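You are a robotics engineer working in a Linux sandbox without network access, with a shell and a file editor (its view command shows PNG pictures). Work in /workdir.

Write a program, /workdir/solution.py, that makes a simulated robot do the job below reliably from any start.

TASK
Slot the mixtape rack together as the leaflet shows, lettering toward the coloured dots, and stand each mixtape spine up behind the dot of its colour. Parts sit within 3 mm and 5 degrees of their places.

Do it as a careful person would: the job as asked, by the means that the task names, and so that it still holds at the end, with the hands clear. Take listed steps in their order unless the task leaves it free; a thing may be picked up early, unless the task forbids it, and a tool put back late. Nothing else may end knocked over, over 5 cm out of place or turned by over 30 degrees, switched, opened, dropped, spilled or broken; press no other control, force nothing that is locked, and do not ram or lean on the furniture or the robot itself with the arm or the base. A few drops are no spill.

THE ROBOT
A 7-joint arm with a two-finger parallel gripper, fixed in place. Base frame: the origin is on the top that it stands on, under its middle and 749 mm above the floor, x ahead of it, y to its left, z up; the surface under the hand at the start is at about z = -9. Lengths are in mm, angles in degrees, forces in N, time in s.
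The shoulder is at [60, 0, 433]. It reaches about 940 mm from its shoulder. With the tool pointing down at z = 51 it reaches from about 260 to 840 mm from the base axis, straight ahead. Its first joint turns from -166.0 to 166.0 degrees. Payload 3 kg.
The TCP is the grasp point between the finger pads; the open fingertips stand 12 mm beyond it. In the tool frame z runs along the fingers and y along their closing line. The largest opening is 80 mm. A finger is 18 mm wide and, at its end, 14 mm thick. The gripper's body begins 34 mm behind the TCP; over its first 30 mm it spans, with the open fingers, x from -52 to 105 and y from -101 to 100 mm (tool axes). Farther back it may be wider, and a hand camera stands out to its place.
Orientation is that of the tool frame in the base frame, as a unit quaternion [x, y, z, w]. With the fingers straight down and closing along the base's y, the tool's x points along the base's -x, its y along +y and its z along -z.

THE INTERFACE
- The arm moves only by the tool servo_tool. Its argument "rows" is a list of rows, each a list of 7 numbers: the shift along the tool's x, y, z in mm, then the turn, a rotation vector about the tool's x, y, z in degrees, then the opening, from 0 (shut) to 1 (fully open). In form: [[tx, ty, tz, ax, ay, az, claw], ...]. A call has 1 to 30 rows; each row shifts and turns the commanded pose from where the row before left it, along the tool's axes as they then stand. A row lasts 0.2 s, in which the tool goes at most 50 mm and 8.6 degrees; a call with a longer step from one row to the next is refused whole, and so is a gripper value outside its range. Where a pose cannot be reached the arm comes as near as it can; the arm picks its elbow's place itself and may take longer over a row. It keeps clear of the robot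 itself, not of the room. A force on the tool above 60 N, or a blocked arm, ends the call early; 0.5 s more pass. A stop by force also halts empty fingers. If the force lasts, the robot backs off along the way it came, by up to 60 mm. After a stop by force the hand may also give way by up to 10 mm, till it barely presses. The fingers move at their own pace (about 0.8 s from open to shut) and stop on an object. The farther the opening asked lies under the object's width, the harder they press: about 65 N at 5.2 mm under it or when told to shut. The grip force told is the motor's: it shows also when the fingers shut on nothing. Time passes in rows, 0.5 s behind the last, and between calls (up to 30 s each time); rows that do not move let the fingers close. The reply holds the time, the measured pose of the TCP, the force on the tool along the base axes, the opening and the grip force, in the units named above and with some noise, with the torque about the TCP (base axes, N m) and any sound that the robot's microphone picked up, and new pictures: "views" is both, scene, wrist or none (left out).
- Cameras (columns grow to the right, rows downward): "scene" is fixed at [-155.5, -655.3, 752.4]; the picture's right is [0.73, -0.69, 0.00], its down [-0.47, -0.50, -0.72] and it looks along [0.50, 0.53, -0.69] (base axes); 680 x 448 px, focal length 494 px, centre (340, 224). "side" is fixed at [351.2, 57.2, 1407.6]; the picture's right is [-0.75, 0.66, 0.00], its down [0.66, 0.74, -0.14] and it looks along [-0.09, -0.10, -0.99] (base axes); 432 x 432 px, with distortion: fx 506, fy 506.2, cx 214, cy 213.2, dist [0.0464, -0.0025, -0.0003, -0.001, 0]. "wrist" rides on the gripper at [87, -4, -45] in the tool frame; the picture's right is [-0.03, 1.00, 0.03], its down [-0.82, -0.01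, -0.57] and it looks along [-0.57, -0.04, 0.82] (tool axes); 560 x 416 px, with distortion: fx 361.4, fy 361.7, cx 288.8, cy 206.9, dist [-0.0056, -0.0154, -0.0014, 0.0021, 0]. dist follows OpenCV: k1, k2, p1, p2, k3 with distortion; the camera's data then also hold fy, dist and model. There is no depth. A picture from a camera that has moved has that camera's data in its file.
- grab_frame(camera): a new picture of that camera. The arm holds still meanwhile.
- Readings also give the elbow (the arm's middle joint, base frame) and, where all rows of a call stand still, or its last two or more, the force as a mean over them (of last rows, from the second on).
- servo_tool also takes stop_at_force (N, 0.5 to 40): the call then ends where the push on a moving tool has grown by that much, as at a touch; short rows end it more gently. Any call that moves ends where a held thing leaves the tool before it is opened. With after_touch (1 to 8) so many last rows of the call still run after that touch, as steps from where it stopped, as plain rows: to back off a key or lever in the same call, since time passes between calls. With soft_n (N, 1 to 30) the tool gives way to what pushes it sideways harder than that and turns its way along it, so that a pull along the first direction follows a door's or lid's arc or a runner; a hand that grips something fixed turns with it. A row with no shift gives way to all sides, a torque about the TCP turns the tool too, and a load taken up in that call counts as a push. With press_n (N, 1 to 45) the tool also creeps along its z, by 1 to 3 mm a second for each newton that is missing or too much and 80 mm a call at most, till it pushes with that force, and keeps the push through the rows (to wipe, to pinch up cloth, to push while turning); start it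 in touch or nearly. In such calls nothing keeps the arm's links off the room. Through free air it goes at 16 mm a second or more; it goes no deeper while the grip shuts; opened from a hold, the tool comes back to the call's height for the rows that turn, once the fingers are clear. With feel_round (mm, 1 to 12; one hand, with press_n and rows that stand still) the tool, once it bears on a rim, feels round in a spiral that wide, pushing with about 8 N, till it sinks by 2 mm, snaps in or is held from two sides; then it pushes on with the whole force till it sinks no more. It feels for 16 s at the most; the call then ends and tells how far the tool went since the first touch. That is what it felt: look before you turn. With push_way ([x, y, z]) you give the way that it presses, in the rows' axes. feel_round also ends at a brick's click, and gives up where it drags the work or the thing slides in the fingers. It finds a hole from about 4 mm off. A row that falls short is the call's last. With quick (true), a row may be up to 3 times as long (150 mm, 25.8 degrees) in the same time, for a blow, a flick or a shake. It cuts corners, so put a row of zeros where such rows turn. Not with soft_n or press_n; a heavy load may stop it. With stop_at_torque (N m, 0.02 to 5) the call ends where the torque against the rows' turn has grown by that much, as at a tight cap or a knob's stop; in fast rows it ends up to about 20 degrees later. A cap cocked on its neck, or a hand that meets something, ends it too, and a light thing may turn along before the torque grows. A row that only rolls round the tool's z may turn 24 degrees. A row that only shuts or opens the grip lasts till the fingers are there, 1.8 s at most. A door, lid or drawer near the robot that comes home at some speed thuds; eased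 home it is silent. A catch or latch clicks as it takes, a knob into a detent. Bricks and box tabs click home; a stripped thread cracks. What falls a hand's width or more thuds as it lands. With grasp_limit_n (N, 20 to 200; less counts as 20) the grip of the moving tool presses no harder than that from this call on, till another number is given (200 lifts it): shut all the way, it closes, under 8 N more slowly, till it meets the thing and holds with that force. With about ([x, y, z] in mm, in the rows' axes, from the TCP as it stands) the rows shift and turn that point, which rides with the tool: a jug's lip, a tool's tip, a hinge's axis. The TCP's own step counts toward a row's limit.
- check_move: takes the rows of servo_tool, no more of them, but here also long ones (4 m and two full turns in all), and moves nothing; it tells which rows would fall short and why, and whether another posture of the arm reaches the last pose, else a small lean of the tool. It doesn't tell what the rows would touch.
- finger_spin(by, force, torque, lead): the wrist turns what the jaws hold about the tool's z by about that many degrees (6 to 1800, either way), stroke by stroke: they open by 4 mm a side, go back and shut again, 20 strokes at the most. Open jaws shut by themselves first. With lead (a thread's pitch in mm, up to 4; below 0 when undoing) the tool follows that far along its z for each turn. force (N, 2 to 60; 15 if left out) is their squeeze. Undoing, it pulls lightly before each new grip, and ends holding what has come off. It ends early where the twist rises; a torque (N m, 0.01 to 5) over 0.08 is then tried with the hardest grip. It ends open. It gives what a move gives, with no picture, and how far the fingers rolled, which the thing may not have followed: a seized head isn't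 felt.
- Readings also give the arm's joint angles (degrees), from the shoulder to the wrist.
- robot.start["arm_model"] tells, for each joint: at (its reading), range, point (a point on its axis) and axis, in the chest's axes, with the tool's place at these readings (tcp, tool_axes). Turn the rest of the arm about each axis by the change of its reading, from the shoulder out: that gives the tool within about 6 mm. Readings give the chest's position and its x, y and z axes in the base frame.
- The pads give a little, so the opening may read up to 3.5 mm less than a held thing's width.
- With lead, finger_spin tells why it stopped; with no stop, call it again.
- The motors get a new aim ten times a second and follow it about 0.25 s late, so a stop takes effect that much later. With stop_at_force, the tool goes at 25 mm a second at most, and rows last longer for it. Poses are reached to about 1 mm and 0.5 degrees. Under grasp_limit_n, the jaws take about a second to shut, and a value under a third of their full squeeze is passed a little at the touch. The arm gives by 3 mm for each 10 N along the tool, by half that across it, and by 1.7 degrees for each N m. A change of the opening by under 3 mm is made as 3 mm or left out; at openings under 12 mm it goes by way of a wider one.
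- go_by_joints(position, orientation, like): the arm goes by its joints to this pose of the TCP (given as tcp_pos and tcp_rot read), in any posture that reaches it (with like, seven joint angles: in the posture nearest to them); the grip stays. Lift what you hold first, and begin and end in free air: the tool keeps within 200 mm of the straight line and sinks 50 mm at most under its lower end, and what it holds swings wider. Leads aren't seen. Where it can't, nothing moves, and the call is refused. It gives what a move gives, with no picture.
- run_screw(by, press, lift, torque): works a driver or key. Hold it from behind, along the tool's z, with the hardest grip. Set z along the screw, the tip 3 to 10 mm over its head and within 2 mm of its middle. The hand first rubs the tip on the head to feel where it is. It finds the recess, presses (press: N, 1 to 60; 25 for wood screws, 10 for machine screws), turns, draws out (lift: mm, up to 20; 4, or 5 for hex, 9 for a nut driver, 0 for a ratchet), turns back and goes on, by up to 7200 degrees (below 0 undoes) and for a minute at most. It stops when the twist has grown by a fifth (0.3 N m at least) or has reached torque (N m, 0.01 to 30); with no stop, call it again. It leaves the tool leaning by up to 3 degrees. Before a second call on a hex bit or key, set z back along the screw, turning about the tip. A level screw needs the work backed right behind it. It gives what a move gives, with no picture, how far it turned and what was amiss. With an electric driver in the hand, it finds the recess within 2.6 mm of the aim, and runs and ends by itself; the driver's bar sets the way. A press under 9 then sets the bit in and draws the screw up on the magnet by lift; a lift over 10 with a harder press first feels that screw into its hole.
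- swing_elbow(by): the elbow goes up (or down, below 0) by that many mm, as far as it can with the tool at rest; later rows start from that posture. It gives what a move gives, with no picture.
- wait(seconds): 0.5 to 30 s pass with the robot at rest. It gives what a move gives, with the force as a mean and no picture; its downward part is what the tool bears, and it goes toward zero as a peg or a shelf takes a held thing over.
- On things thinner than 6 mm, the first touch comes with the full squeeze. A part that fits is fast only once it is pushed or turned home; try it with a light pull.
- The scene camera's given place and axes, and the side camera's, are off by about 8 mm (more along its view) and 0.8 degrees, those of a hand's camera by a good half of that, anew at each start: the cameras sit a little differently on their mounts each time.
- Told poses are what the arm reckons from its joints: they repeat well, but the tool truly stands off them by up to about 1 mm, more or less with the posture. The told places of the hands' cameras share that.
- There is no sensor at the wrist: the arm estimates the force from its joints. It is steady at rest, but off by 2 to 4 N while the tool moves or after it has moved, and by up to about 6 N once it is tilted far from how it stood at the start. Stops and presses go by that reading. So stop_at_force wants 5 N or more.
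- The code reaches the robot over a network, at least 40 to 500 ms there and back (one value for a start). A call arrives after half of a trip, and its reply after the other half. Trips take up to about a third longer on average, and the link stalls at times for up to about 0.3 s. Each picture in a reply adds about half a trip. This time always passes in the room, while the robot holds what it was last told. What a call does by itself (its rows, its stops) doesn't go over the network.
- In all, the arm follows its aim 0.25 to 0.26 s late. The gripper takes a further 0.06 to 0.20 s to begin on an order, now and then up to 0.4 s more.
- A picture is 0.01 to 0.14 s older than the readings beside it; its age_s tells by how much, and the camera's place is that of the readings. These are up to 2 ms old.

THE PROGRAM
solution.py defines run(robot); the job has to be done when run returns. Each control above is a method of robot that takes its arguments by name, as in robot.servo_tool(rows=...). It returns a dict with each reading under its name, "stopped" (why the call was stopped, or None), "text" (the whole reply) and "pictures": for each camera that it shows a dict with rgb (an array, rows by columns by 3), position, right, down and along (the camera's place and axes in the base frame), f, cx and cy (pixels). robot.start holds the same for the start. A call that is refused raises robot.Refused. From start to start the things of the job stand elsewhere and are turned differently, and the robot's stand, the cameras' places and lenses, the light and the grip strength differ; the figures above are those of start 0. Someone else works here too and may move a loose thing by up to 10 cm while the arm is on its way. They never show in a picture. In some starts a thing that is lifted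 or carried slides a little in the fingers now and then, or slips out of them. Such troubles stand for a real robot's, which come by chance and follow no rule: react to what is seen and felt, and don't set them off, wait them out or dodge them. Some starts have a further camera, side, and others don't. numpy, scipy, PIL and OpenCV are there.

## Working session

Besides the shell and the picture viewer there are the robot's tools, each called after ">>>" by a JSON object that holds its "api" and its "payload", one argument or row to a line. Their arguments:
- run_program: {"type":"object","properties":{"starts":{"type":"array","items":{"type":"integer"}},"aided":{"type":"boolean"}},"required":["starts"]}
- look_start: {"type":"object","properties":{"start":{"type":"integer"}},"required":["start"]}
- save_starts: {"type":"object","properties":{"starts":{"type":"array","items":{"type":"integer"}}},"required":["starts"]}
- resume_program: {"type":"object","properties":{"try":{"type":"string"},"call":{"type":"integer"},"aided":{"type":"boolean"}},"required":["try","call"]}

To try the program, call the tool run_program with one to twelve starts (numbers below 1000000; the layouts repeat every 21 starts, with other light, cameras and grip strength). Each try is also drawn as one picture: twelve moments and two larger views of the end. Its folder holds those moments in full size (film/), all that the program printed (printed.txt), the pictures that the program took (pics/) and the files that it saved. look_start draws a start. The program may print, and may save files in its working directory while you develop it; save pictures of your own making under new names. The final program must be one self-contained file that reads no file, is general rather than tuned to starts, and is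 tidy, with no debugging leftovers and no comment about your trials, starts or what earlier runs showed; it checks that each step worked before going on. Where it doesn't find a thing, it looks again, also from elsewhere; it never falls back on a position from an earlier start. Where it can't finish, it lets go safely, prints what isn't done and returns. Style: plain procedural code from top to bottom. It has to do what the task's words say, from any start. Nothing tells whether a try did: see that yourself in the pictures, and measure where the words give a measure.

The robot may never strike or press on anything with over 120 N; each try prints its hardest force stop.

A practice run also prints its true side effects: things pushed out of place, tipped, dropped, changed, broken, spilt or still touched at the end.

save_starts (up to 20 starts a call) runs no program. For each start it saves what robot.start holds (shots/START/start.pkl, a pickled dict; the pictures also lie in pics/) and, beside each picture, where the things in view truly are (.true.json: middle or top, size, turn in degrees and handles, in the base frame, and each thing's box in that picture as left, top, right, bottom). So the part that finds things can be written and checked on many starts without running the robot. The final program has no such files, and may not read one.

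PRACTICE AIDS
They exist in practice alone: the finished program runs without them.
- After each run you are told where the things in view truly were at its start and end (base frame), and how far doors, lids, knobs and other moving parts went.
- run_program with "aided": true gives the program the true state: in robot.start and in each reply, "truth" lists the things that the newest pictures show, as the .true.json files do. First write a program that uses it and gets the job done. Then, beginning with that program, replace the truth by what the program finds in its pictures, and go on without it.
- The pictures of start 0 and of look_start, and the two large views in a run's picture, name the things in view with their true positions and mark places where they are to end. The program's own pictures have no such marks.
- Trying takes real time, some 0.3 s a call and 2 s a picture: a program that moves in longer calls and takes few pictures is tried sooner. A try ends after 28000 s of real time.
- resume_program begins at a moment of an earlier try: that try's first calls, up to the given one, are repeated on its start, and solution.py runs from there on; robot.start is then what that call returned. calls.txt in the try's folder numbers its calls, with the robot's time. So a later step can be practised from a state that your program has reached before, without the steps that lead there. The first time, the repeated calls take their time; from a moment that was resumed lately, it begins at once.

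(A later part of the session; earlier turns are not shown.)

```bash
cd /workdir && cat src/c_fit.py src/d_find.py
```

```text
# ---------------------------------------------------------------- pictures

def told_camera(picture):
    pose = shift(*picture["position"])
    pose[:3, :3] = Rotation.from_matrix(np.array([picture["right"], picture["down"], picture["along"]]).T).as_matrix()
    return pose


def told_tool(reply):
    pose = shift(*reply["tcp_pos"])
    pose[:3, :3] = Rotation.from_quat(reply["tcp_rot"]).as_matrix()
    return pose


def view_of(picture):
    image = np.asarray(picture["rgb"], np.float32)
    smooth = cv2.GaussianBlur(image, (0, 0), 0.6)
    return {"image": smooth, "camera": told_camera(picture), "dist": picture.get("dist", [0] * 5),
            "focal": np.array([picture["f"], picture.get("fy", picture["f"])]),
            "centre": np.array([picture["cx"], picture["cy"]]) - 0.5,
            "grain": np.median(np.linalg.norm(np.diff(smooth, axis=1), axis=2))}


def wrist_view(world, picture, width):
    view = view_of(picture)
    view.update(tool=view["camera"] @ inverse(world["told_mount"]), slack=np.eye(4), width=width)
    view["camera"] = view["tool"] @ world["mount"]
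    return view


def pixels(view, points):
    """Pixels of points that are given in the camera's frame."""
    depth = np.maximum(points[..., 2], 1e-3)
    x, y = points[..., 0] / depth, points[..., 1] / depth
    k1, k2, p1, p2, k3 = view["dist"]
    a, b = np.clip(x, -1.2, 1.2), np.clip(y, -0.9, 0.9)
    r = a * a + b * b
    gain = 1 + r * (k1 + r * (k2 + r * k3))
    bent = np.stack([x * gain + 2 * p1 * a * b + p2 * (r + 2 * a * a),
                     y * gain + 2 * p2 * a * b + p1 * (r + 2 * b * b)], -1)
    return np.clip(bent * view["focal"] + view["centre"], -9999, 9999)


def project(view, points):
    return pixels(view, moved(inverse(view["camera"]), points))


def in_picture(view, spots, border=2):
    rows, columns = view["image"].shape[:2]
    return np.all((spots >= border) & (spots <= np.array([columns, rows]) - 1 - border), -1)


def colours_at(view, spots):
    """Colours at a two-dimensional array of pixels."""
    return cv2.remap(view["image"], spots.astype(np.float32), None, cv2.INTER_LINEAR, borderMode=cv2.BORDER_REPLICATE)


def rays(view, spots):
    flat = (np.asarray(spots, float).reshape(-1, 1, 2) - view["centre"]) / view["focal"]
    flat = cv2.undistortPoints(flat, np.eye(3), np.array(view["dist"], float)).reshape(-1, 2)
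    return unit(np.c_[flat, np.ones(len(flat))] @ view["camera"][:3, :3].T)


def on_level(view, spots, z):
    """Where the rays through these pixels meet the level z."""
    eye, ways = view["camera"][:3, 3], rays(view, spots)
    return eye + ways * ((z - eye[2]) / np.minimum(ways[:, 2:], -1e-3))


# ---------------------------------------------------------------- fitting shapes to the edges in pictures

# How far a pose may be off, along and about its own axes.
ARM_SLACK = np.array([0.5, 0.5, 0.5, 0.08, 0.08, 0.08])
MOUNT_SPREAD = np.array([4, 4, 6, 0.7, 0.7, 0.7])


def placed(world, thing, view):
    """What takes a thing's shape to its place and size at the time of a picture."""
    pose = view["tool"] @ view["slack"] @ thing["pose"] if thing.get("held") else thing["pose"]
    return pose @ np.diag([world["scale"]] * 3 + [1])


def blocked(part, pose, eye, points):
    """Which points a prism hides from the eye."""
    back = inverse(pose @ part["frame"])
    eye, points = moved(back, [eye]), moved(back, points)
    ways = points - 0.5 * unit(points - eye) - eye + 1e-7
    low, high = np.r_[part["from"].min(0), -part["half"]], np.r_[part["from"].max(0), part["half"]]
    enter = np.maximum(np.minimum((low - eye) / ways, (high - eye) / ways).max(1), 0)
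    leave = np.minimum(np.maximum((low - eye) / ways, (high - eye) / ways).min(1), 1)
    hidden = leave > enter + 2e-5
    if hidden.any():
        start = (eye + ways * (enter[:, None] + 1e-5))[hidden, None, :2]
        way = (ways * (leave - enter)[:, None])[hidden, None, :2]
        a, b = part["from"] - start, part["to"] - start
        side_a, side_b = (way[..., 0] * c[..., 1] - way[..., 1] * c[..., 0] for c in (a, b))
        crossing = (side_a > 0) != (side_b > 0)
        where = (a[..., 0] * b[..., 1] - a[..., 1] * b[..., 0]) / np.where(crossing, side_b - side_a, 1)
        crossing &= where > 0
        hidden[hidden] = (crossing.sum(1) % 2 == 1) | (crossing & (where < 1)).any(1)
    return hidden


def visible(world, view, points, things):
    """Which points lie in the picture, hidden neither by these things nor by the robot."""
    screens = [(part, placed(world, thing, view)) for thing in things for part in thing["form"]["prisms"]]
    screens += [(prism(pose, half[2] + 3, rectangle(-half[0] - 3, half[0] + 3, -half[1] - 3, half[1] + 3)), np.eye(4))
                for pose, half in STAND]
    if "tool" in view:
        finger = np.array([(0.3, 14), (16, 14), (17, -4), (31, -24), (31, -40), (0.3, -40)]) + [view["width"] / 2, 0]
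        screens += [(prism(ACROSS, 12, finger * [side, 1]), view["tool"] @ view["slack"]) for side in (-1, 1)]
    seen = in_picture(view, project(view, points), 4)
    for part, pose in screens:
        if seen.any():
            seen[seen] = ~blocked(part, pose, view["camera"][:3, 3], points[seen])
    return seen


def edge_hits(world, view, thing, things, reach):
    """For the points on a thing's edges that should be seen, the edge in the picture within `reach` pixels."""
    form, pose = thing["form"], placed(world, thing, view)
    index = np.flatnonzero(visible(world, view, moved(pose, form["points"]), things))
    spots = project(view, moved(pose, form["points"][index]))
    steps = project(view, moved(pose, form["points"][index] + form["tangents"][index])) - spots
    long_enough = np.linalg.norm(steps, axis=1) > 0.35
    index, spots, steps = index[long_enough], spots[long_enough], steps[long_enough]
    if len(index) < 6:
        return None
    tangents = unit(steps)
    normals = tangents[:, ::-1] * [1, -1]

    # The search stops half way to the next edge of the same thing.
    near = cKDTree(spots).query(spots, min(24, len(index)))[1]
    gaps = spots[near] - spots[:, None]
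    beside = np.einsum("nkc,nc->nk", gaps, normals)
    rival = ((form["edge"][index][near] != form["edge"][index][:, None])
             & (abs(np.einsum("nkc,nc->nk", tangents[near], tangents)) > 0.9)
             & (abs(np.einsum("nkc,nc->nk", gaps, tangents)) < 1.8 * np.linalg.norm(steps, axis=1)[:, None]))
    upper = np.where(rival & (beside >= 0), beside, 99).min(1)
    lower = np.where(rival & (beside < 0), beside, -99).max(1)

    offsets = np.arange(-reach - 1, reach + 1.1, 0.5)
    line = spots[:, None] + offsets[:, None] * normals[:, None]
    profile = sum(colours_at(view, line + step * tangents[:, None]) for step in (-1.5, 0, 1.5)) / 3
    slope = np.linalg.norm(profile[:, 2:] - profile[:, :-2], axis=2)
    before, here, after, offsets = slope[:, :-2], slope[:, 1:-1], slope[:, 2:], offsets[2:-2]
    floor = 0.8 + 1.1 * view["grain"]
    peak = (here >= before) & (here > after) & (here > floor)
    own = (offsets <= upper[:, None] / 2 + 0.3) & (offsets >= lower[:, None] / 2 - 0.3)
    merit = (peak & own) * np.sqrt(here) * np.exp(-(offsets / reach) ** 2)
    rows, best = np.arange(len(index)), merit.argmax(1)
    found = merit[rows, best] > 0
    a, b, c = before[rows, best], here[rows, best], after[rows, best]
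    miss = offsets[best] + 0.25 * (c - a) / np.maximum(2 * b - a - c, 1e-6)
    crowding = np.clip((np.minimum(upper, -lower) - 1.5) / 3, 0.15, 1)
    weights = form["weights"][index] * crowding * b * b / (b * b + 9 * floor * floor)
    return {"view": view, "thing": thing, "index": index[found], "normals": normals[found], "weights": weights[found],
            "spots": (spots + miss[:, None] * normals)[found], "expected": index,
            "confirmed": (peak & (abs(offsets) <= 1.1)).any(1)}


def misses_and_slopes(world, hit):
    """How far the shape lies off the edges found, and how that changes with mount, scale, arm slack and pose."""
    view, thing = hit["view"], hit["thing"]
    held = thing.get("held", False)
    own = thing["form"]["points"][hit["index"]] * world["scale"]
    to_tool = thing["pose"] if held else inverse(view["tool"] @ view["slack"]) @ thing["pose"]
    in_tool = moved(to_tool, own)
    in_camera = moved(inverse(world["mount"]), in_tool)
    misses = ((pixels(view, in_camera) - hit["spots"]) * hit["normals"]).sum(1)
    pull = hit["normals"] * view["focal"] / in_camera[:, 2:]
    by_camera = np.c_[pull, -(pull * in_camera[:, :2]).sum(1) / in_camera[:, 2]]
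    by_tool = by_camera @ world["mount"][:3, :3].T
    by_own = by_tool @ to_tool[:3, :3]
    mount, slack, pose = (np.c_[g, np.radians(np.cross(p, g))]
                          for p, g in ((in_camera, -by_camera), (in_tool, -by_tool), (own - thing["pivot"][:3, 3], by_own)))
    slopes = np.c_[mount, (own * by_own).sum(1) / world["scale"], slack * (not held), pose]
    return misses, slopes, np.hypot(0.35, 0.1 * np.linalg.norm(pull, axis=1))


def adjust(world, views, things, hits, reach, calibrate):
    """Moves the things, within their "spread" about their "prior", till their edges lie on those found."""
    first_thing = 7 + 6 * len(views)
    slack = ARM_SLACK if len(views) > 1 else ARM_SLACK * 1e-3
    spread = np.concatenate([np.r_[MOUNT_SPREAD, 0.05] * (1 if calibrate else 1e-5)]
                            + [slack] * len(views) + [thing["spread"] for thing in things])
    for _ in range(3):
        strain = np.concatenate([np.r_[six_of(inverse(world["told_mount"]) @ world["mount"]), 0] * calibrate]
                                + [six_of(view["slack"]) for view in views]
                                + [six_of(inverse(thing["prior"]) @ thing["pose"] @ thing["pivot"]) for thing in things])
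        matrix, vector = np.diag(spread ** -2.0), strain / spread ** 2
        for v, t, hit in hits:
            misses, slopes, noise = misses_and_slopes(world, hit)
            weights = hit["weights"] / noise ** 2 / (1 + (misses / np.maximum(1.5 * noise, reach / 3)) ** 2)
            columns = np.r_[0:7, 7 + 6 * v:13 + 6 * v, first_thing + 6 * t:first_thing + 6 * t + 6]
            matrix[np.ix_(columns, columns)] += slopes.T @ (slopes * weights[:, None])
            vector[columns] += slopes.T @ (misses * weights)
        step = -np.linalg.solve(matrix, vector)
        if calibrate:
            world["mount"] = world["mount"] @ pose_of(step[:6])
            world["scale"] += step[6]
        for view, six in zip(views, step[7:first_thing].reshape(-1, 6)):
            view["slack"] = view["slack"] @ pose_of(six)
            view["camera"] = view["tool"] @ view["slack"] @ world["mount"]
        for thing, six in zip(things, step[first_thing:].reshape(-1, 6)):
            thing["pose"] = thing["pose"] @ thing["pivot"] @ pose_of(six) @ inverse(thing["pivot"])


def all_hits(world, views, things, others, reach):
    hits = [(v, t, edge_hits(world, view, thing, things + others, reach))
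            for v, view in enumerate(views) for t, thing in enumerate(things)]
    return [entry for entry in hits if entry[2]]


def fit(world, views, things, others=(), reaches=(10, 6, 4, 2.5, 2), calibrate=False):
    """Fits things to pictures. Each gets a "match": the share of its edges that the pictures confirm."""
    for reach in reaches:
        hits = all_hits(world, views, things, list(others), reach)
        adjust(world, views, things, hits, reach, calibrate)
    for t, thing in enumerate(things):
        weights = [(thing["form"]["weights"][hit["expected"]], hit["confirmed"]) for _, k, hit in hits if k == t]
        thing["shown"] = sum(w.sum() for w, _ in weights)
        thing["match"] = sum(w[good].sum() for w, good in weights) / max(thing["shown"], 5)
    return hits


def guess(kind, pose, spread, held=False):
    """A thing to be fitted. A held one has its pose in the tool's frame, and turns about the point that is gripped."""
    pivot = shift(*inverse(pose)[:3, 3] * held)
    return {"kind": kind, "form": SHAPES[kind], "pose": pose, "held": held, "pivot": pivot, "prior": pose @ pivot,
            "spread": np.array(spread, float)}


# ---------------------------------------------------------------- finding things

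COUNT = {"divider": len(SLOTS), "sign": 1, "rail": 1, "tape": len(BAYS)}
STANDING_SPREAD = {kind: (6, 6, 0.7, 0.15 if kind == "tape" else 2, 0.3, 3) for kind in COUNT}
SEATED_SPREAD = {kind: (2, 1, 0.3, 0.7, 0.3, 1) if kind == "tape" else (2, 2, 2, 2, 1.5, 1.5) for kind in COUNT}
FALLEN_SPREAD = (6, 6, 6, 6, 6, 6)
BASE_SPREAD = (20, 20, 40, 0.15, 0.15, 3)
RACK_SPREAD = (2, 2, 0.7, 0.1, 0.1, 0.7)


def flat_picture(view, frame, xs, ys):
    """The picture as it lies on a grid in a frame's xy plane, and where the picture covers that grid."""
    spots = project(view, moved(frame, np.stack([*np.meshgrid(xs, ys), np.zeros((len(ys), len(xs)))], -1)))
    return colours_at(view, spots), in_picture(view, spots)


def base_pattern(scale, step):
    """The base from above: light wood with dark ribs, on a darker ground."""
    x, y = np.meshgrid(np.arange(-96, 96) + 0.5, np.arange(-204, 204) + 0.5)
    x, y = abs(x) / scale, y / scale
    rib = (x < 40) & (abs(y) < 172) & (abs(y[..., None] - np.array(BAYS)).min(-1) > 9)
    pattern = np.where((x < 80) & (abs(y) < 185), np.where(rib, 0.3, 1.0), 0.45).astype(np.float32)
    return cv2.resize(pattern, None, fx=1 / step, fy=1 / step, interpolation=cv2.INTER_AREA)


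def base_candidates(view, middle, radius, headings, scales, step):
    """Poses round `middle` at which the picture looks like the base, as (likeness, pose, scale), the best first."""
    grid = np.arange(-radius, radius, step) + step / 2
    patterns = [base_pattern(scale, step) for scale in scales]
    found = []
    for angle in headings:
        frame = shift(*middle) @ turn(z=angle)
        colours, covered = flat_picture(view, frame @ shift(z=BASE_TOP + 3), grid, grid)
        wood = np.sqrt(np.maximum(colours @ np.float32([1, 0.5, -0.7]), 0))
        wood[~covered] = wood[covered].mean() if covered.any() else 0
        wood[::2, ::2] += 1
        for scale, pattern in zip(scales, patterns):
            _, likeness, _, corner = cv2.minMaxLoc(cv2.matchTemplate(wood, pattern, cv2.TM_CCOEFF_NORMED))
            place = np.add(corner, np.divide(pattern.shape[::-1], 2)) * step - radius
            found.append((likeness, frame @ shift(*place), scale))
    return sorted(found, key=lambda entry: -entry[0])


def trace(views):
    """Adds to each view its straight lines and, for each of twelve directions, a map of where edges run that way."""
    for view in [view for view in views if "edges" not in view]:
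        bright = 16 * np.sqrt(view["image"])
        dx, dy = (cv2.Sobel(cv2.GaussianBlur(bright, (0, 0), 0.6), cv2.CV_32F, *order) for order in ((1, 0), (0, 1)))
        floor = 6 + 1.5 * np.median(np.hypot(dx, dy).max(2))
        edges = cv2.Canny(np.int16(8 * dx), np.int16(8 * dy), 8 * floor, 12 * floor, L2gradient=True) > 0
        doubled = np.angle(((dx + 1j * dy) ** 2).sum(2))
        maps = []
        for direction in range(12):
            fitting = edges & (np.cos(doubled + np.pi - direction * np.pi / 6) > 0.8)
            near = np.exp(-(cv2.distanceTransform(np.uint8(~fitting), cv2.DIST_L2, 3) / 1.8) ** 2)
            maps.append(near - cv2.blur(near, (41, 41)))
        lines = [cv2.createLineSegmentDetector().detect(np.uint8(np.minimum(bright[..., k], 255)))[0] for k in range(3)]
        lines = [found.reshape(-1, 2, 2) for found in lines if found is not None]
        view.update(edges=np.array(maps), lines=np.concatenate([np.zeros((1, 2, 2))] + lines))


def support(view, poses, points, tangents):
    """How well edges in a picture bear out these points at each of the poses, and which lie in the picture."""
    spots = project(view, moved(poses, points))
    steps = project(view, moved(poses, points + tangents)) - spots
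    inside = in_picture(view, spots)
    direction = np.round(np.arctan2(steps[..., 1], steps[..., 0]) * 12 / np.pi).astype(int) % 12
    spots = np.round(spots * inside[..., None]).astype(int)
    return view["edges"][direction, spots[..., 1], spots[..., 0]] * inside, inside


def top_lines(world, views, kind):
    """Poses, right but for a shift along the part, that put a part's top edge on a line which the pictures agree on."""
    length, thickness, height = size_of(world, kind)
    ends = np.concatenate([on_level(view, view["lines"], world["level"] + height).reshape(-1, 2, 3) for view in views])
    ends = np.concatenate([ends, ends[:, ::-1]])
    spans = np.linalg.norm(ends[:, 1] - ends[:, 0], axis=1)
    usable = (spans > 35) & (spans < length + 25)
    ends, spans = ends[usable], spans[usable]
    poses = np.tile(np.eye(4), (len(ends), 1, 1))
    poses[:, :3, :3] = about(2, np.arctan2(*(ends[:, 1] - ends[:, 0]).T[1::-1]))
    poses[:, :3, 3] = ends.mean(1)
    poses = poses @ shift(0, thickness / 2, -height)
    points = np.array([(x, y, height) for x in np.linspace(-40, 40, 11) for y in (-thickness / 2, thickness / 2)])
    good, inside = np.sum([support(view, poses, points, [1, 0, 0]) for view in views], (0, 3))
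    chosen = []
    for number in np.argsort(-good / (inside + 20) * spans ** 0.1):
        near = [six_of(inverse(poses[other]) @ poses[number]) for other in chosen
                if np.linalg.norm(poses[other, :2, 3] - poses[number, :2, 3]) < length / 3]
        if not any(abs(six[1]) < 2 and abs((six[5] + 90) % 180 - 90) < 2 for six in near):
            chosen.append(number)
        if len(chosen) == 20 + 3 * COUNT[kind]:
            break
    return [(poses[number], abs(length - spans[number]) / 2 + 6) for number in chosen]


def few_points(world, kind, count):
    """About so many of the points on a part's edges, and the edges' directions there."""
    form = SHAPES[kind]
    index = np.flatnonzero(np.diff(np.floor(np.cumsum(form["weights"]) * count / form["weights"].sum()), prepend=0))
    return form["points"][index] * world["scale"], form["tangents"][index]


def part_candidates(world, views, kind):
    """Places at which a part of this kind seems to stand, as (likeness, part)."""
    form, found = SHAPES[kind], []
    points, tangents = few_points(world, kind, 1.5 * form["weights"].sum())
    for pose, play in top_lines(world, views, kind):
        poses = pose @ np.array([shift(x=x) for x in np.arange(-play, play, 1.5)])
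        good = inside = np.zeros(len(poses))
        for view in views:
            seen = ~blocked(form["prisms"][0], placed(world, {"pose": pose}, view), view["camera"][:3, 3], moved(pose, points))
            more_good, more_inside = support(view, poses, points[seen], tangents[seen])
            good, inside = good + more_good.sum(1), inside + more_inside.sum(1)
        likeness = good / (inside + len(points) / 2)
        found.append((likeness.max(), guess(kind, poses[likeness.argmax()], STANDING_SPREAD[kind])))
    return found


def find_parts(world, views, least):
    """Adds to the known things those of the missing parts that the pictures show standing."""
    trace(views)
    found = [entry for kind in COUNT if missing(world, kind) for entry in part_candidates(world, views, kind)]
    for likeness, part in sorted(found, key=lambda entry: -entry[0]):
        others = [bounds(world, thing) for thing in world["things"] if not thing["held"]]
        if likeness > 0.12 and missing(world, part["kind"]) and box_gap([np.eye(4)], [bounds(world, part)], others)[0] > -2:
            fit(world, views, [part], world["things"], reaches=(4, 2.5, 2))
            log("cand", part["kind"], round(likeness, 2), round(part["match"], 2), round(part["shown"]), six_of(part["pose"]))  #dev
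            if part["match"] > least:
                world["things"].append(part)


def lines_in_space(world, views, middle):
    """Straight edges near a point on which the pictures agree and which belong to no known thing, as pairs of ends."""
    sights = [rays(view, view["lines"][np.linalg.norm(np.diff(view["lines"], axis=1)[:, 0], axis=1) > 22]).reshape(-1, 2, 3)
              for view in views]
    found = [np.zeros((0, 2, 3))]
    for (one, ways), (other, others) in itertools.permutations(zip(views, sights), 2):
        eye, other_eye = one["camera"][:3, 3], other["camera"][:3, 3]
        planes = unit(np.cross(others[:, 0], others[:, 1]))
        depths = (planes @ (other_eye - eye))[:, None] / (np.einsum("nkc,mc->nmk", ways, planes) + 1e-9)
        ends = eye + ways[:, None] * depths[..., None]
        near = np.all((abs(ends - [*middle[:2], world["level"] + 75]) < [230, 230, 95]), (2, 3))
        ends, others = ends[near], others[near.nonzero()[1]]
        seen = unit(ends - other_eye)
        off = np.minimum(*(np.linalg.norm(seen - others[:, order], axis=2).sum(1) for order in ([0, 1], [1, 0])))
        found.append(ends[off < 0.7 * np.linalg.norm(seen[:, 0] - seen[:, 1], axis=1)])
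    ends = np.concatenate(found)
    spans = ends[:, 1] - ends[:, 0]
    points = ends[:, :1] + spans[:, None] * np.linspace(0.08, 0.92, 10)[:, None]
    good, inside = np.sum([support(view, np.eye(4), points, unit(spans)[:, None]) for view in views], (0, 3))
    known = cKDTree(np.concatenate([moved(placed(world, thing, None), thing["form"]["points"]) for thing in world["things"]]))
    merit = (good - 12) / (inside + 10) * np.linalg.norm(spans, axis=1) ** 0.3 * (np.median(known.query(points)[0], 1) > 2.5)
    chosen = []
    while len(chosen) < 120 and merit.max(initial=0) > 0:
        best = merit.argmax()
        chosen.append(ends[best])
        beside = np.linalg.norm(np.cross(ends - ends[best, 0], unit(spans[best])), axis=2).max(1)
        merit[(beside < 4) & (np.linalg.norm((ends - ends[best]).mean(1), axis=1) < 25)] = 0
    return chosen


def poses_along(world, kind, ends):
    """Poses that put one of a part's long edges on a line in space, from either end, turned any way about that line."""
    outline, length = SHAPES[kind]["prisms"][0], np.linalg.norm(ends[1] - ends[0])
    line = shift(*ends.mean(0))
    line[:3, :3] = Rotation.align_vectors([ends[1] - ends[0]], [[1, 0, 0]])[0].as_matrix()
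    rolls = line @ np.array([turn(z=flip) @ turn(x=roll) for flip in (0, 180) for roll in range(0, 360, 4)])
    poses = [np.zeros((0, 4, 4))]
    for start, end in zip(outline["from"] * world["scale"], outline["to"] * world["scale"]):
        spare = np.linalg.norm(end - start) - length
        if np.linalg.norm(end - start) > 30 and spare > -15:
            edge = (outline["frame"] @ shift(*(start + end) / 2, outline["half"] * world["scale"])
                    @ turn(z=np.degrees(np.arctan2(*(end - start)[::-1]))))
            poses += [rolls @ shift(x=x) @ inverse(edge) for x in ((1 - spare / 2, spare / 2 - 1) if abs(spare) > 6 else (0,))]
    return np.concatenate(poses)


def find_fallen(world, views, kind, middle):
    """A part of this kind that the pictures show lying anyhow near a point, or None."""
    points, tangents = few_points(world, kind, 40)
    found = []
    for ends in lines_in_space(world, views, middle):
        poses = poses_along(world, kind, ends)
        poses = poses[moved(poses, points)[..., 2].min(1) > world["level"] - 20]
        if len(poses):
            good, inside = np.sum([support(view, poses, points, tangents) for view in views], (0, 3))
            likeness = good / (inside + len(points))
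            found.append((likeness.max(), guess(kind, poses[likeness.argmax()], FALLEN_SPREAD)))
    others = [bounds(world, thing) for thing in world["things"] if thing["kind"] == "tape"] + STAND
    parts = [part for _, part in sorted(found, key=lambda entry: -entry[0])
             if box_gap([np.eye(4)], [bounds(world, part)], others)[0] > -6][:10]
    for part in parts:
        fit(world, [dict(view) for view in views], [part], world["things"], reaches=(8, 5, 3, 2, 2))
        log("cand fallen", kind, round(part["match"], 2), round(part["shown"]), bounds(world, part)[0][:3, 3], tilt(part["pose"]))  #dev
    best = max(parts, key=lambda part: part["shown"] * (part["match"] - 0.55), default=None)
    if best and best["match"] > world["good match"] - 0.03 and best["shown"] > 20:
        return dict(best, fallen=True)
    return None


def parts_of(world, kind):
    return [thing for thing in world["things"] if thing["kind"] == kind]


def missing(world, kind):
    return COUNT[kind] - len(parts_of(world, kind))
```

```bash
cd /workdir && grep -n -e '!!' -e TROUBLE -e UNKNOWN -e FINAL -e DROP -e 'stand up' -e dragged -e 'set down' -e '^take' runs/026_start46/log.txt | cut -c1-200; grep dragged runs/026_*/log.txt | cut -c1-200; cat tmp/ov.py; cat tmp/lg.sh
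```

```text
49:take divider [0.0 0.0 53.6 0.0 180.0 0.0] 0.0 1 8 0.5
68:take divider [0.0 0.0 53.6 -180.0 0.0 0.0] 0.0 0 8 0.8
87:take divider [7.0 0.0 53.6 -0.0 -170.0 -0.0] 0.0 1 8 3.4
106:take divider [-7.0 0.0 53.6 177.3 -0.0 31.3] -0.0 0 8 4.8
129:take sign [15.0 0.0 91.3 0.0 170.0 0.0] -0.0 0 8 18.4
156:take rail [-15.0 0.0 30.8 -180.0 0.0 0.0] -0.0 0 8 0.7
178:take tape [35.0 0.0 64.5 -0.0 -150.0 -0.0] -0.0 1 8 11.4
195:take tape [-14.0 0.0 64.5 173.9 -0.0 46.6] -0.0 0 8 7.4
200:DROP tape [30.4 -98.9 154.6 1.2 4.0 8.6]
201:TROUBLE the mixtape for dot 3 the fingers don't hold it [275.1 -99.1 220.2 1.6 -154.3 2.8]
216:UNKNOWN yellow mixtape [307.0, -90.0, 55.0] -97.0 90 [25.0, 84.0]
217:UNKNOWN blue mixtape [402.0, 151.0, 35.0] -7.0 0 [1.0, 70.0]
218:TROUBLE the mixtape for dot 3 no grip
219:take tape [0.0 0.0 64.5 177.3 -0.0 31.3] -0.0 0 8 4.6
236:TROUBLE the mixtape for dot 2 no grip
237:take tape [-14.0 0.0 64.5 0.0 180.0 0.0] 0.0 1 8 3.2
255:TROUBLE the mixtape for dot 6 no grip
256:take tape [-7.0 0.0 64.5 177.3 -0.0 31.3] -0.0 0 8 5.8
315:TROUBLE the mixtape for dot 7 it does not go in [303.3 -129.1 206.7 -10.2 -159.3 -1.8]
346:UNKNOWN blue mixtape [402.0, 151.0, 35.0] -7.0 0 [1.0, 70.0]
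347:UNKNOWN purple mixtape [253.0, 151.0, 35.0] -7.0 0 [1.0, 70.0]
353:TROUBLE the mixtape for dot 7 no grip
354:take tape [21.0 0.0 64.5 -0.0 -150.0 -0.0] -0.0 1 8 11.9
359:DROP tape [54.6 -243.2 157.9 3.2 -6.9 -168.6]
360:  !! 994.7 {'heard': 'thud'} [281.7, 41.4, 222.4]
361:TROUBLE the mixtape for dot 8 the fingers don't hold it [281.8 41.4 222.3 7.2 -147.9 -4.8]
399:take tape [7.0 0.0 64.5 -0.0 -160.0 -0.0] -0.0 1 8 7.0
453:TROUBLE the mixtape for dot 8 it does not go in [299.0 -93.1 205.7 -10.7 -159.5 -1.9]
483:UNKNOWN purple mixtape [248.0, 125.0, 19.0] -7.0 90 [11.0, 27.0]
489:TROUBLE the mixtape for dot 8 no grip
490:take tape [-35.0 0.0 64.5 -0.0 -150.0 -0.0] 0.0 1 8 16.1
548:TROUBLE the mixtape for dot 9 it does not go in [269.6 -54.1 208.6 -9.7 -150.2 -2.3]
564:UNKNOWN purple mixtape [248.0, 125.0, 19.0] -7.0 90 [11.0, 27.0]
565:stand up 0.652 to [-109.2 297.9 -0.0 -0.0 -0.0 90.0]
566:take tape [-5.6 0.0 66.4 -178.5 0.0 23.5] -0.0 7 8 3.7
574:  set down [0.4 -0.4 0.0 -0.0 -0.2 -0.1] -0.134 STOP [0.1, 0.7, -1.6]
580:stand up 0.184 to [-109.2 297.9 -0.0 -0.0 -0.0 90.0]
581:take tape [0.0 -0.0 64.5 -180.0 0.0 0.0] -0.0 7 8 1.0
589:  set down [0.8 -0.3 0.2 -0.2 -0.1 0.3] -0.232 STOP [0.2, 1.0, 0.1]
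595:stand up 0.163 to [-109.2 297.9 -0.0 -0.0 -0.0 90.0]
596:take tape [0.0 -0.0 64.5 -180.0 0.0 0.0] -0.0 7 8 1.0
604:  set down [-0.4 0.0 0.2 -0.0 -0.2 -0.1] -0.205 STOP [-0.6, 1.2, 2.6]
610:stand up 0.194 to [-109.2 297.9 -0.0 -0.0 -0.0 90.0]
611:take tape [0.0 -0.0 64.5 -180.0 0.0 0.0] -0.0 7 8 1.0
619:  set down [-0.1 -0.9 0.2 -0.1 -0.0 0.1] -0.215 STOP [-0.4, 2.4, -0.6]
625:stand up 0.176 to [-109.2 297.9 -0.0 -0.0 -0.0 90.0]
626:take tape [0.0 -0.0 64.5 -180.0 0.0 0.0] 0.0 7 8 1.0
634:  set down [1.0 -0.8 0.2 -0.1 -0.1 -0.1] -0.195 STOP [0.9, 0.9, -0.9]
640:stand up 0.193 to [-109.2 297.9 -0.0 -0.0 -0.0 90.0]
641:take tape [0.0 -0.0 64.5 -180.0 0.0 0.0] -0.0 7 8 1.0
649:  set down [-0.7 -0.2 0.1 0.1 -0.2 0.0] -0.058 STOP [0.4, 1.0, 0.5]
655:stand up 0.198 to [-109.2 297.9 -0.0 -0.0 -0.0 90.0]
656:take tape [0.0 -0.0 64.5 -180.0 0.0 0.0] 0.0 7 8 1.0
664:  set down [0.1 -0.1 0.0 0.1 0.2 0.0] -0.023 STOP [-0.2, 0.6, 0.4]
670:stand up 0.203 to [-109.2 297.9 -0.0 -0.0 -0.0 90.0]
671:take tape [0.0 -0.0 64.5 -180.0 0.0 0.0] -0.0 7 8 1.0
679:  set down [-0.1 -0.6 0.3 0.0 -0.2 0.3] -0.324 STOP [0.2, 2.6, 1.2]
680:TROUBLE the mixtape for dot 9 no grip
699:FINAL [0.4 1.0 0.7 1.1 0.5 0.7 0.7 0.8 0.9]
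700:take tape [7.0 0.0 64.5 -180.0 0.0 0.0] -0.0 1 8 3.3
718:take tape [0.0 0.0 64.5 -0.0 -160.0 -0.0] 0.0 1 8 4.0
766:TROUBLE the mixtape for dot 3 it is not where it was [337.1 -239.3 225.2 -156.3 79.7 12.3]
797:UNKNOWN purple mixtape [248.0, 125.0, 19.0] -7.0 90 [11.0, 27.0]
803:TROUBLE the mixtape for dot 3 it is not where it was [549.3 -404.9 290.9 159.8 -81.2 4.7]
838:UNKNOWN purple mixtape [248.0, 125.0, 19.0] -7.0 90 [11.0, 27.0]
870:TROUBLE the mixtape for dot 3 it is not where it was [336.8 -239.1 225.9 -156.0 79.8 12.3]
901:UNKNOWN purple mixtape [248.0, 125.0, 19.0] -7.0 90 [11.0, 27.0]
972:  dragged [-82.7 -64.8 -0.2] [-73.1 -53.9 -2.0] None [14.9, 30.4, 11.5]
978:TROUBLE the mixtape for dot 3 it is not where it was [211.5 -537.0 184.9 159.6 -81.1 5.0]
1015:UNKNOWN yellow mixtape [291.0, -106.0, 55.0] -99.0 90 [25.0, 84.0]
1016:UNKNOWN purple mixtape [242.0, 110.0, 19.0] -8.0 90 [11.0, 27.0]
1017:UNKNOWN pink mixtape [156.0, 55.0, 11.0] -40.0 85 [-8.0, 31.0]
1023:stand up 89.778 to [0.0 -253.3 54.1 69.3 69.3 -69.3]
1024:take tape [5.6 -15.3 34.8 15.7 119.3 119.3] 0.0 76 8 23.1
1027:TROUBLE the mixtape for dot 3 it is not where it was [229.4 -521.6 82.7 12.3 164.5 -1.8]
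runs/026_start46/log.txt:  dragged [-82.7 -64.8 -0.2] [-73.1 -53.9 -2.0] None [14.9, 30.4, 11.5]
runs/026_start62/log.txt:  dragged [91.1 92.7 -0.0] [87.9 91.0 -16.3] None [-5.4, -6.1, 6.9]
runs/026_start62/log.txt:  dragged [-1.1 130.0 -0.2] [-0.4 129.2 -24.5] None [-0.4, -6.1, 6.5]
exec(open('tmp/dev.py').read())
ims=[]
for a in sys.argv[3:]:
    d,ks=a.split(':');S=snaps(sorted(glob.glob('runs/*'+d))[-1])
    for k in ks.split(','):
        k=int(k);w,v=snapview(S,k-1 if k>0 else k);ims.append(draw(w,v,w['things']))
mont(ims,'tmp/m.png',int(sys.argv[1]),float(sys.argv[2])/2)
#!/bin/bash
# usage: lg.sh start pattern before after [nth]
d=$(ls -d runs/*_start$1 | tail -1)
grep -v -e ^cand\ [tdsr] -e base_in -e '0.0 0$' $d/log.txt > /tmp/l.txt; n=$(grep -n -e "$2" /tmp/l.txt | sed -n ${5:-1}p | cut -d: -f1)
sed -n $((n-$3)),$((n+$4))p /tmp/l.txt | cut -c1-140
```

```bash
cd /workdir && for s in 61 52 62 59; do echo == $s; grep -n -e '!!' -e TROUBLE -e UNKNOWN -e FINAL -e DROP -e 'stand up' -e dragged -e 'set down' runs/026_start$s/log.txt | cut -c1-170; done
```

```text
== 61
196:DROP tape [-41.4 -117.8 155.9 4.4 -10.5 167.6]
197:  !! 526.3 {'heard': 'thud'} [326.6, -233.7, 218.7]
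198:TROUBLE the mixtape for dot 2 the fingers don't hold it [326.6 -233.7 218.7 -1.8 163.6 10.1]
239:  !! 599.3 {'stopped in row 6': 'the held thing left the tool; the commanded pose is now the measured one'} [366.5, -210.0, 151.8]
241:TROUBLE the mixtape for dot 2 the fingers don't hold it [366.5 -210.0 151.8 -2.3 178.8 -7.0]
358:DROP tape [-45.4 -237.9 155.0 2.0 -0.9 13.5]
359:TROUBLE the mixtape for dot 6 the fingers don't hold it [355.4 -345.8 217.0 -43.4 174.0 3.2]
392:TROUBLE the mixtape for dot 6 no grip
459:FINAL [0.4 0.9 0.2 0.8 0.4 0.7 0.5 0.2 0.9 0.5 0.4 0.2 0.2 1.1]
465:stand up 88.663 to [0.0 -366.0 52.4 -69.3 -69.3 -69.3]
470:TROUBLE the mixtape for dot 6 the fingers don't hold it [536.1 -266.8 27.4 10.4 -171.9 -17.5]
500:TROUBLE the mixtape for dot 6 no grip
514:FINAL [0.7 0.9 0.2 0.8 0.5 1.3 0.5 0.2 0.5 0.3 0.6 0.2 0.2 1.2]
520:TROUBLE the mixtape for dot 6 no grip
543:FINAL [0.8 0.9 0.2 0.8 0.3 1.1 0.5 0.2 0.7 0.5 0.6 0.2 0.2 1.3]
== 52
193:DROP tape [16.6 -143.9 155.1 7.3 5.2 -13.3]
194:  !! 576.4 {'heard': 'thud'} [291.4, -96.3, 224.5]
195:TROUBLE the mixtape for dot 7 the fingers don't hold it [291.4 -96.3 224.4 -25.6 -152.9 3.8]
234:UNKNOWN purple mixtape [544.0, -293.0, 4.0] -45.0 90 [-4.0, 13.0]
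241:TROUBLE the mixtape for dot 7 it is not where it was [337.5 -183.8 184.0 161.8 -71.5 -5.7]
270:UNKNOWN red mixtape [247.0, 136.0, 40.0] -3.0 0 [6.0, 74.0]
276:stand up 89.933 to [107.8 259.8 53.4 -69.3 -69.3 -69.3]
285:  set down [5.8 -0.4 -1.5 -0.1 -0.5 -0.1] 6.008 STOP [-0.8, -1.5, 2.1]
286:TROUBLE the mixtape for dot 7 something is in the way where it was to stand [179.3 -535.9 59.7 -3.4 -105.7 -2.9]
301:UNKNOWN red mixtape [247.0, 136.0, 40.0] -3.0 0 [6.0, 74.0]
302:UNKNOWN purple mixtape [539.0, -289.0, 4.0] -46.0 90 [-4.0, 13.0]
308:stand up 89.834 to [-98.0 -34.3 53.4 -69.3 -69.3 -69.3]
317:  set down [-0.4 -0.6 -0.2 0.1 0.2 -0.0] -0.311 STOP [-0.2, -2.4, 2.9]
323:stand up 90.07 to [-107.8 245.1 0.0 0.0 0.0 90.0]
332:  set down [0.0 -0.8 0.3 -0.0 -0.1 -0.3] -0.207 STOP [-2.4, -1.4, 2.6]
375:TROUBLE the mixtape for dot 1 it is not where it was [259.4 131.9 128.9 -6.2 -159.8 -1.5]
434:DROP tape [-16.4 -57.1 151.7 -5.1 1.6 167.2]
435:TROUBLE the mixtape for dot 4 the fingers don't hold it [306.8 -190.0 221.9 -24.7 -174.9 -1.4]
475:stand up 90.031 to [-107.8 210.7 53.4 -69.3 -69.3 -69.3]
484:  set down [-0.8 -0.8 -0.6 -0.3 0.1 0.3] -0.388 STOP [-1.7, -1.5, 3.6]
490:stand up 90.018 to [-107.8 294.1 0.0 0.0 0.0 90.0]
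499:  set down [0.6 -0.5 0.1 -0.0 0.2 -0.1] -0.472 STOP [-1.8, -0.5, 3.6]
586:FINAL [0.4 1.3 0.5 1.0 0.6 0.4 0.9 0.2 0.4 0.7 0.6 0.2 0.6 1.1 0.7]
== 62
202:DROP tape [39.2 -226.5 154.9 5.6 3.7 12.7]
203:  !! 627.2 {'heard': 'thud'} [272.5, -16.3, 222.2]
204:TROUBLE the mixtape for dot 7 the fingers don't hold it [272.5 -16.3 222.1 15.5 -152.9 12.2]
245:TROUBLE the mixtape for dot 7 no grip
303:DROP tape [-49.4 -186.6 154.9 -2.0 0.2 10.0]
304:TROUBLE the mixtape for dot 4 the fingers don't hold it [366.4 -63.9 222.3 -177.3 -16.4 -0.4]
352:stand up 107.397 to [-105.7 240.1 0.0 0.0 -0.0 -90.0]
361:  set down [0.6 -0.9 -0.4 -0.1 -0.2 0.3] -0.136 STOP [0.9, -0.6, 2.2]
450:FINAL [0.5 0.2 0.3 0.8 0.4 0.7 0.5 0.4 1.0 0.5 1.0 0.7 0.7 0.4]
456:  dragged [91.1 92.7 -0.0] [87.9 91.0 -16.3] None [-5.4, -6.1, 6.9]
462:TROUBLE the mixtape for dot 7 it is not where it was [403.1 -8.3 166.7 -168.1 59.6 6.6]
496:  dragged [-1.1 130.0 -0.2] [-0.4 129.2 -24.5] None [-0.4, -6.1, 6.5]
502:TROUBLE the mixtape for dot 7 it is not where it was [366.7 28.0 133.9 -162.1 57.2 24.3]
534:stand up 90.002 to [-0.0 -297.8 52.3 69.3 69.3 -69.3]
543:  set down [-0.2 0.4 0.1 0.1 0.1 0.1] -0.234 STOP [-0.4, -0.1, 5.2]
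549:TROUBLE the mixtape for dot 7 it is not where it was [379.1 -8.6 195.5 -161.7 57.3 24.3]
582:stand up 89.972 to [0.0 -278.6 0.0 -0.0 -0.0 90.0]
592:  set down [0.1 0.3 -0.1 0.3 0.0 0.2] 0.056 STOP [0.9, -1.0, 0.9]
629:FINAL [0.6 0.2 0.3 0.8 0.6 0.7 0.5 0.4 1.0 0.9 0.5 0.8 0.8 0.6 0.9]
== 59
28:  !! 57.7 {'stopped in row 8': 'the force on the tool passed its limit at 60 N (the readings are from after the stop); the commanded pose is now the measured on [304.2
195:DROP tape [-72.5 -291.6 153.3 1.7 4.2 6.5]
196:  !! 523.9 {'heard': 'thud'} [189.9, -399.3, 219.7]
197:TROUBLE the mixtape for dot 2 the fingers don't hold it [189.8 -399.3 219.6 -0.3 174.4 3.0]
233:stand up 90.18 to [-121.2 314.0 51.8 46.7 80.9 -46.7]
242:  set down [-0.6 0.1 -0.0 0.3 -0.2 -0.1] -0.623 STOP [1.8, -1.6, 1.6]
248:stand up 90.055 to [-104.6 285.2 0.0 0.0 0.0 -90.0]
258:  set down [-0.4 0.2 -0.3 -0.0 -0.1 0.1] 0.508 STOP [0.7, -0.8, -0.4]
339:DROP tape [-55.2 -281.3 155.0 -2.2 0.1 -5.3]
340:  !! 976.6 {'heard': 'thud'} [211.8, -385.1, 220.0]
341:TROUBLE the mixtape for dot 6 the fingers don't hold it [211.8 -385.0 219.9 16.6 169.6 -5.5]
391:TROUBLE the mixtape for dot 6 no grip
431:stand up 11.847 to [104.6 285.2 0.0 0.0 0.0 -90.0]
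440:  set down [0.5 -0.7 1.9 -0.4 -0.4 -0.2] -1.751 STOP [0.0, 0.4, 0.6]
477:FINAL [0.8 0.1 0.5 0.9 0.9 0.6 0.6 0.1 0.7 0.8 1.3 1.2 0.4 0.9]
```

```bash
cd /workdir && sed -n 195,256p runs/026_start46/log.txt | grep -v '^cand [tdsr]' | cut -c1-150; ls runs/026_start46
```

```text
take tape [-14.0 0.0 64.5 173.9 -0.0 46.6] -0.0 0 8 7.4
 snap 44 t 534.2
  refit tape  [0.1 0.9 0.2 -0.0 -0.0 -0.1] 1.0 12
  width 16.8 16.8 [-1.1, 0.2, 1.4]
  lifted [-2.1, -0.6, -1.8] 16.8 None
DROP tape [30.4 -98.9 154.6 1.2 4.0 8.6]
TROUBLE the mixtape for dot 3 the fingers don't hold it [275.1 -99.1 220.2 1.6 -154.3 2.8]
 snap 45 t 568.7
 snap 46 t 574.6
 snap 47 t 576.6
 snap 48 t 580.9
  refit base  [-0.6 -1.7 -0.2 -0.0 -0.3 0.1] 0.81 1764
  refit tape  [0.9 0.6 0.2 0.3 -0.2 0.0] 0.94 146
  refit tape  [-0.1 0.3 -0.0 0.4 -0.2 0.1] 0.95 98
  refit tape  [-1.0 -1.2 0.0 -0.1 0.1 0.6] 0.94 43
  refit tape  [0.9 -0.6 0.5 0.1 -0.1 0.3] 0.87 106
  refit tape  [-0.9 -1.5 0.2 -0.1 0.1 0.0] 0.94 100
  refit tape  [-1.7 -2.2 0.0 0.0 0.0 -0.1] 1.0 9
  refit tape  [-0.3 -1.6 -0.1 -0.2 0.2 0.1] 0.93 45
  refit tape  [-2.3 -4.0 0.1 0.0 0.1 1.3] 0.83 6
UNKNOWN yellow mixtape [307.0, -90.0, 55.0] -97.0 90 [25.0, 84.0]
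UNKNOWN blue mixtape [402.0, 151.0, 35.0] -7.0 0 [1.0, 70.0]
TROUBLE the mixtape for dot 3 no grip
take tape [0.0 0.0 64.5 177.3 -0.0 31.3] -0.0 0 8 4.6
 snap 49 t 604.6
  refit tape  [1.1 3.0 0.2 -0.1 -0.2 0.1] 0.98 25
  width 16.8 16.8 [-1.8, 1.0, 0.7]
  lifted [-1.6, 1.9, -0.8] 16.8 None
 snap 50 t 624.8
  refit tape held [-0.4 0.7 -1.2 -0.1 -0.1 0.2] 1.0 17
  true [0.4 -0.4 0.7] 0 0.479
  refit base  [1.1 1.4 0.6 0.0 -0.3 -0.1] 0.84 233
 snap 51 t 631.3
  refit tape held [-0.0 -0.0 -0.1 -0.0 -0.0 0.0] 1.0 17
  true [0.6 -1.0 0.7] 0 -0.521
  end [-1.3 -0.3 0.5 -0.0 -0.1 0.0] None [-1.8, -2.6, 4.5]
 snap 52 t 651.3
  refit base  [0.1 0.5 0.6 0.1 -0.2 -0.0] 0.83 243
  refit tape  [0.2 0.0 0.1 0.1 -0.0 0.1] 0.96 13
  misfit [0.2 -0.0 0.1 0.2 0.1 0.2]
TROUBLE the mixtape for dot 2 no grip
take tape [-14.0 0.0 64.5 0.0 180.0 0.0] 0.0 1 8 3.2
 snap 53 t 662.5
  refit tape  [0.2 2.3 -0.8 0.2 0.1 -0.2] 0.98 28
  width 16.3 16.8 [-0.6, 1.7, -0.1]
  lifted [0.1, 0.5, -2.2] 16.3 None
 snap 54 t 683.3
  refit tape held [0.5 -0.7 0.0 -0.0 0.4 0.1] 0.98 16
  true [-1.1 1.0 0.6] 0 0.479
  refit base  [-0.4 -0.2 -1.4 0.1 0.1 0.1] 0.75 293
  refit base  [-0.4 -0.2 -1.4 0.1 0.1 0.1] 0.75 293
 snap 55 t 694.0
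  refit tape held [-0.1 0.0 -0.2 0.0 0.3 0.0] 0.96 9
  true [-0.2 0.9 1.5] 1 0.479
  end [-0.6 -0.1 -0.1 -0.1 0.3 0.2] None [-2.6, -1.7, 7.0]
 snap 56 t 713.5
  refit base  [0.4 0.3 0.1 0.1 -0.0 -0.1] 0.8 226
  refit tape  [-0.2 -0.1 0.1 -0.1 0.0 -0.1] 0.99 12
  misfit [-0.2 -0.0 0.1 -0.2 -0.2 0.1]
TROUBLE the mixtape for dot 6 no grip
take tape [-7.0 0.0 64.5 177.3 -0.0 31.3] -0.0 0 8 5.8
calls.txt
end.pkl
film
film.png
log.txt
pics
printed.txt
snaps.pkl
solution.py
survey.pkl
```

```bash
cd /workdir && python3 tmp/ov.py 2 1 start46:45,46,47,48
```

```text
(no output)
```

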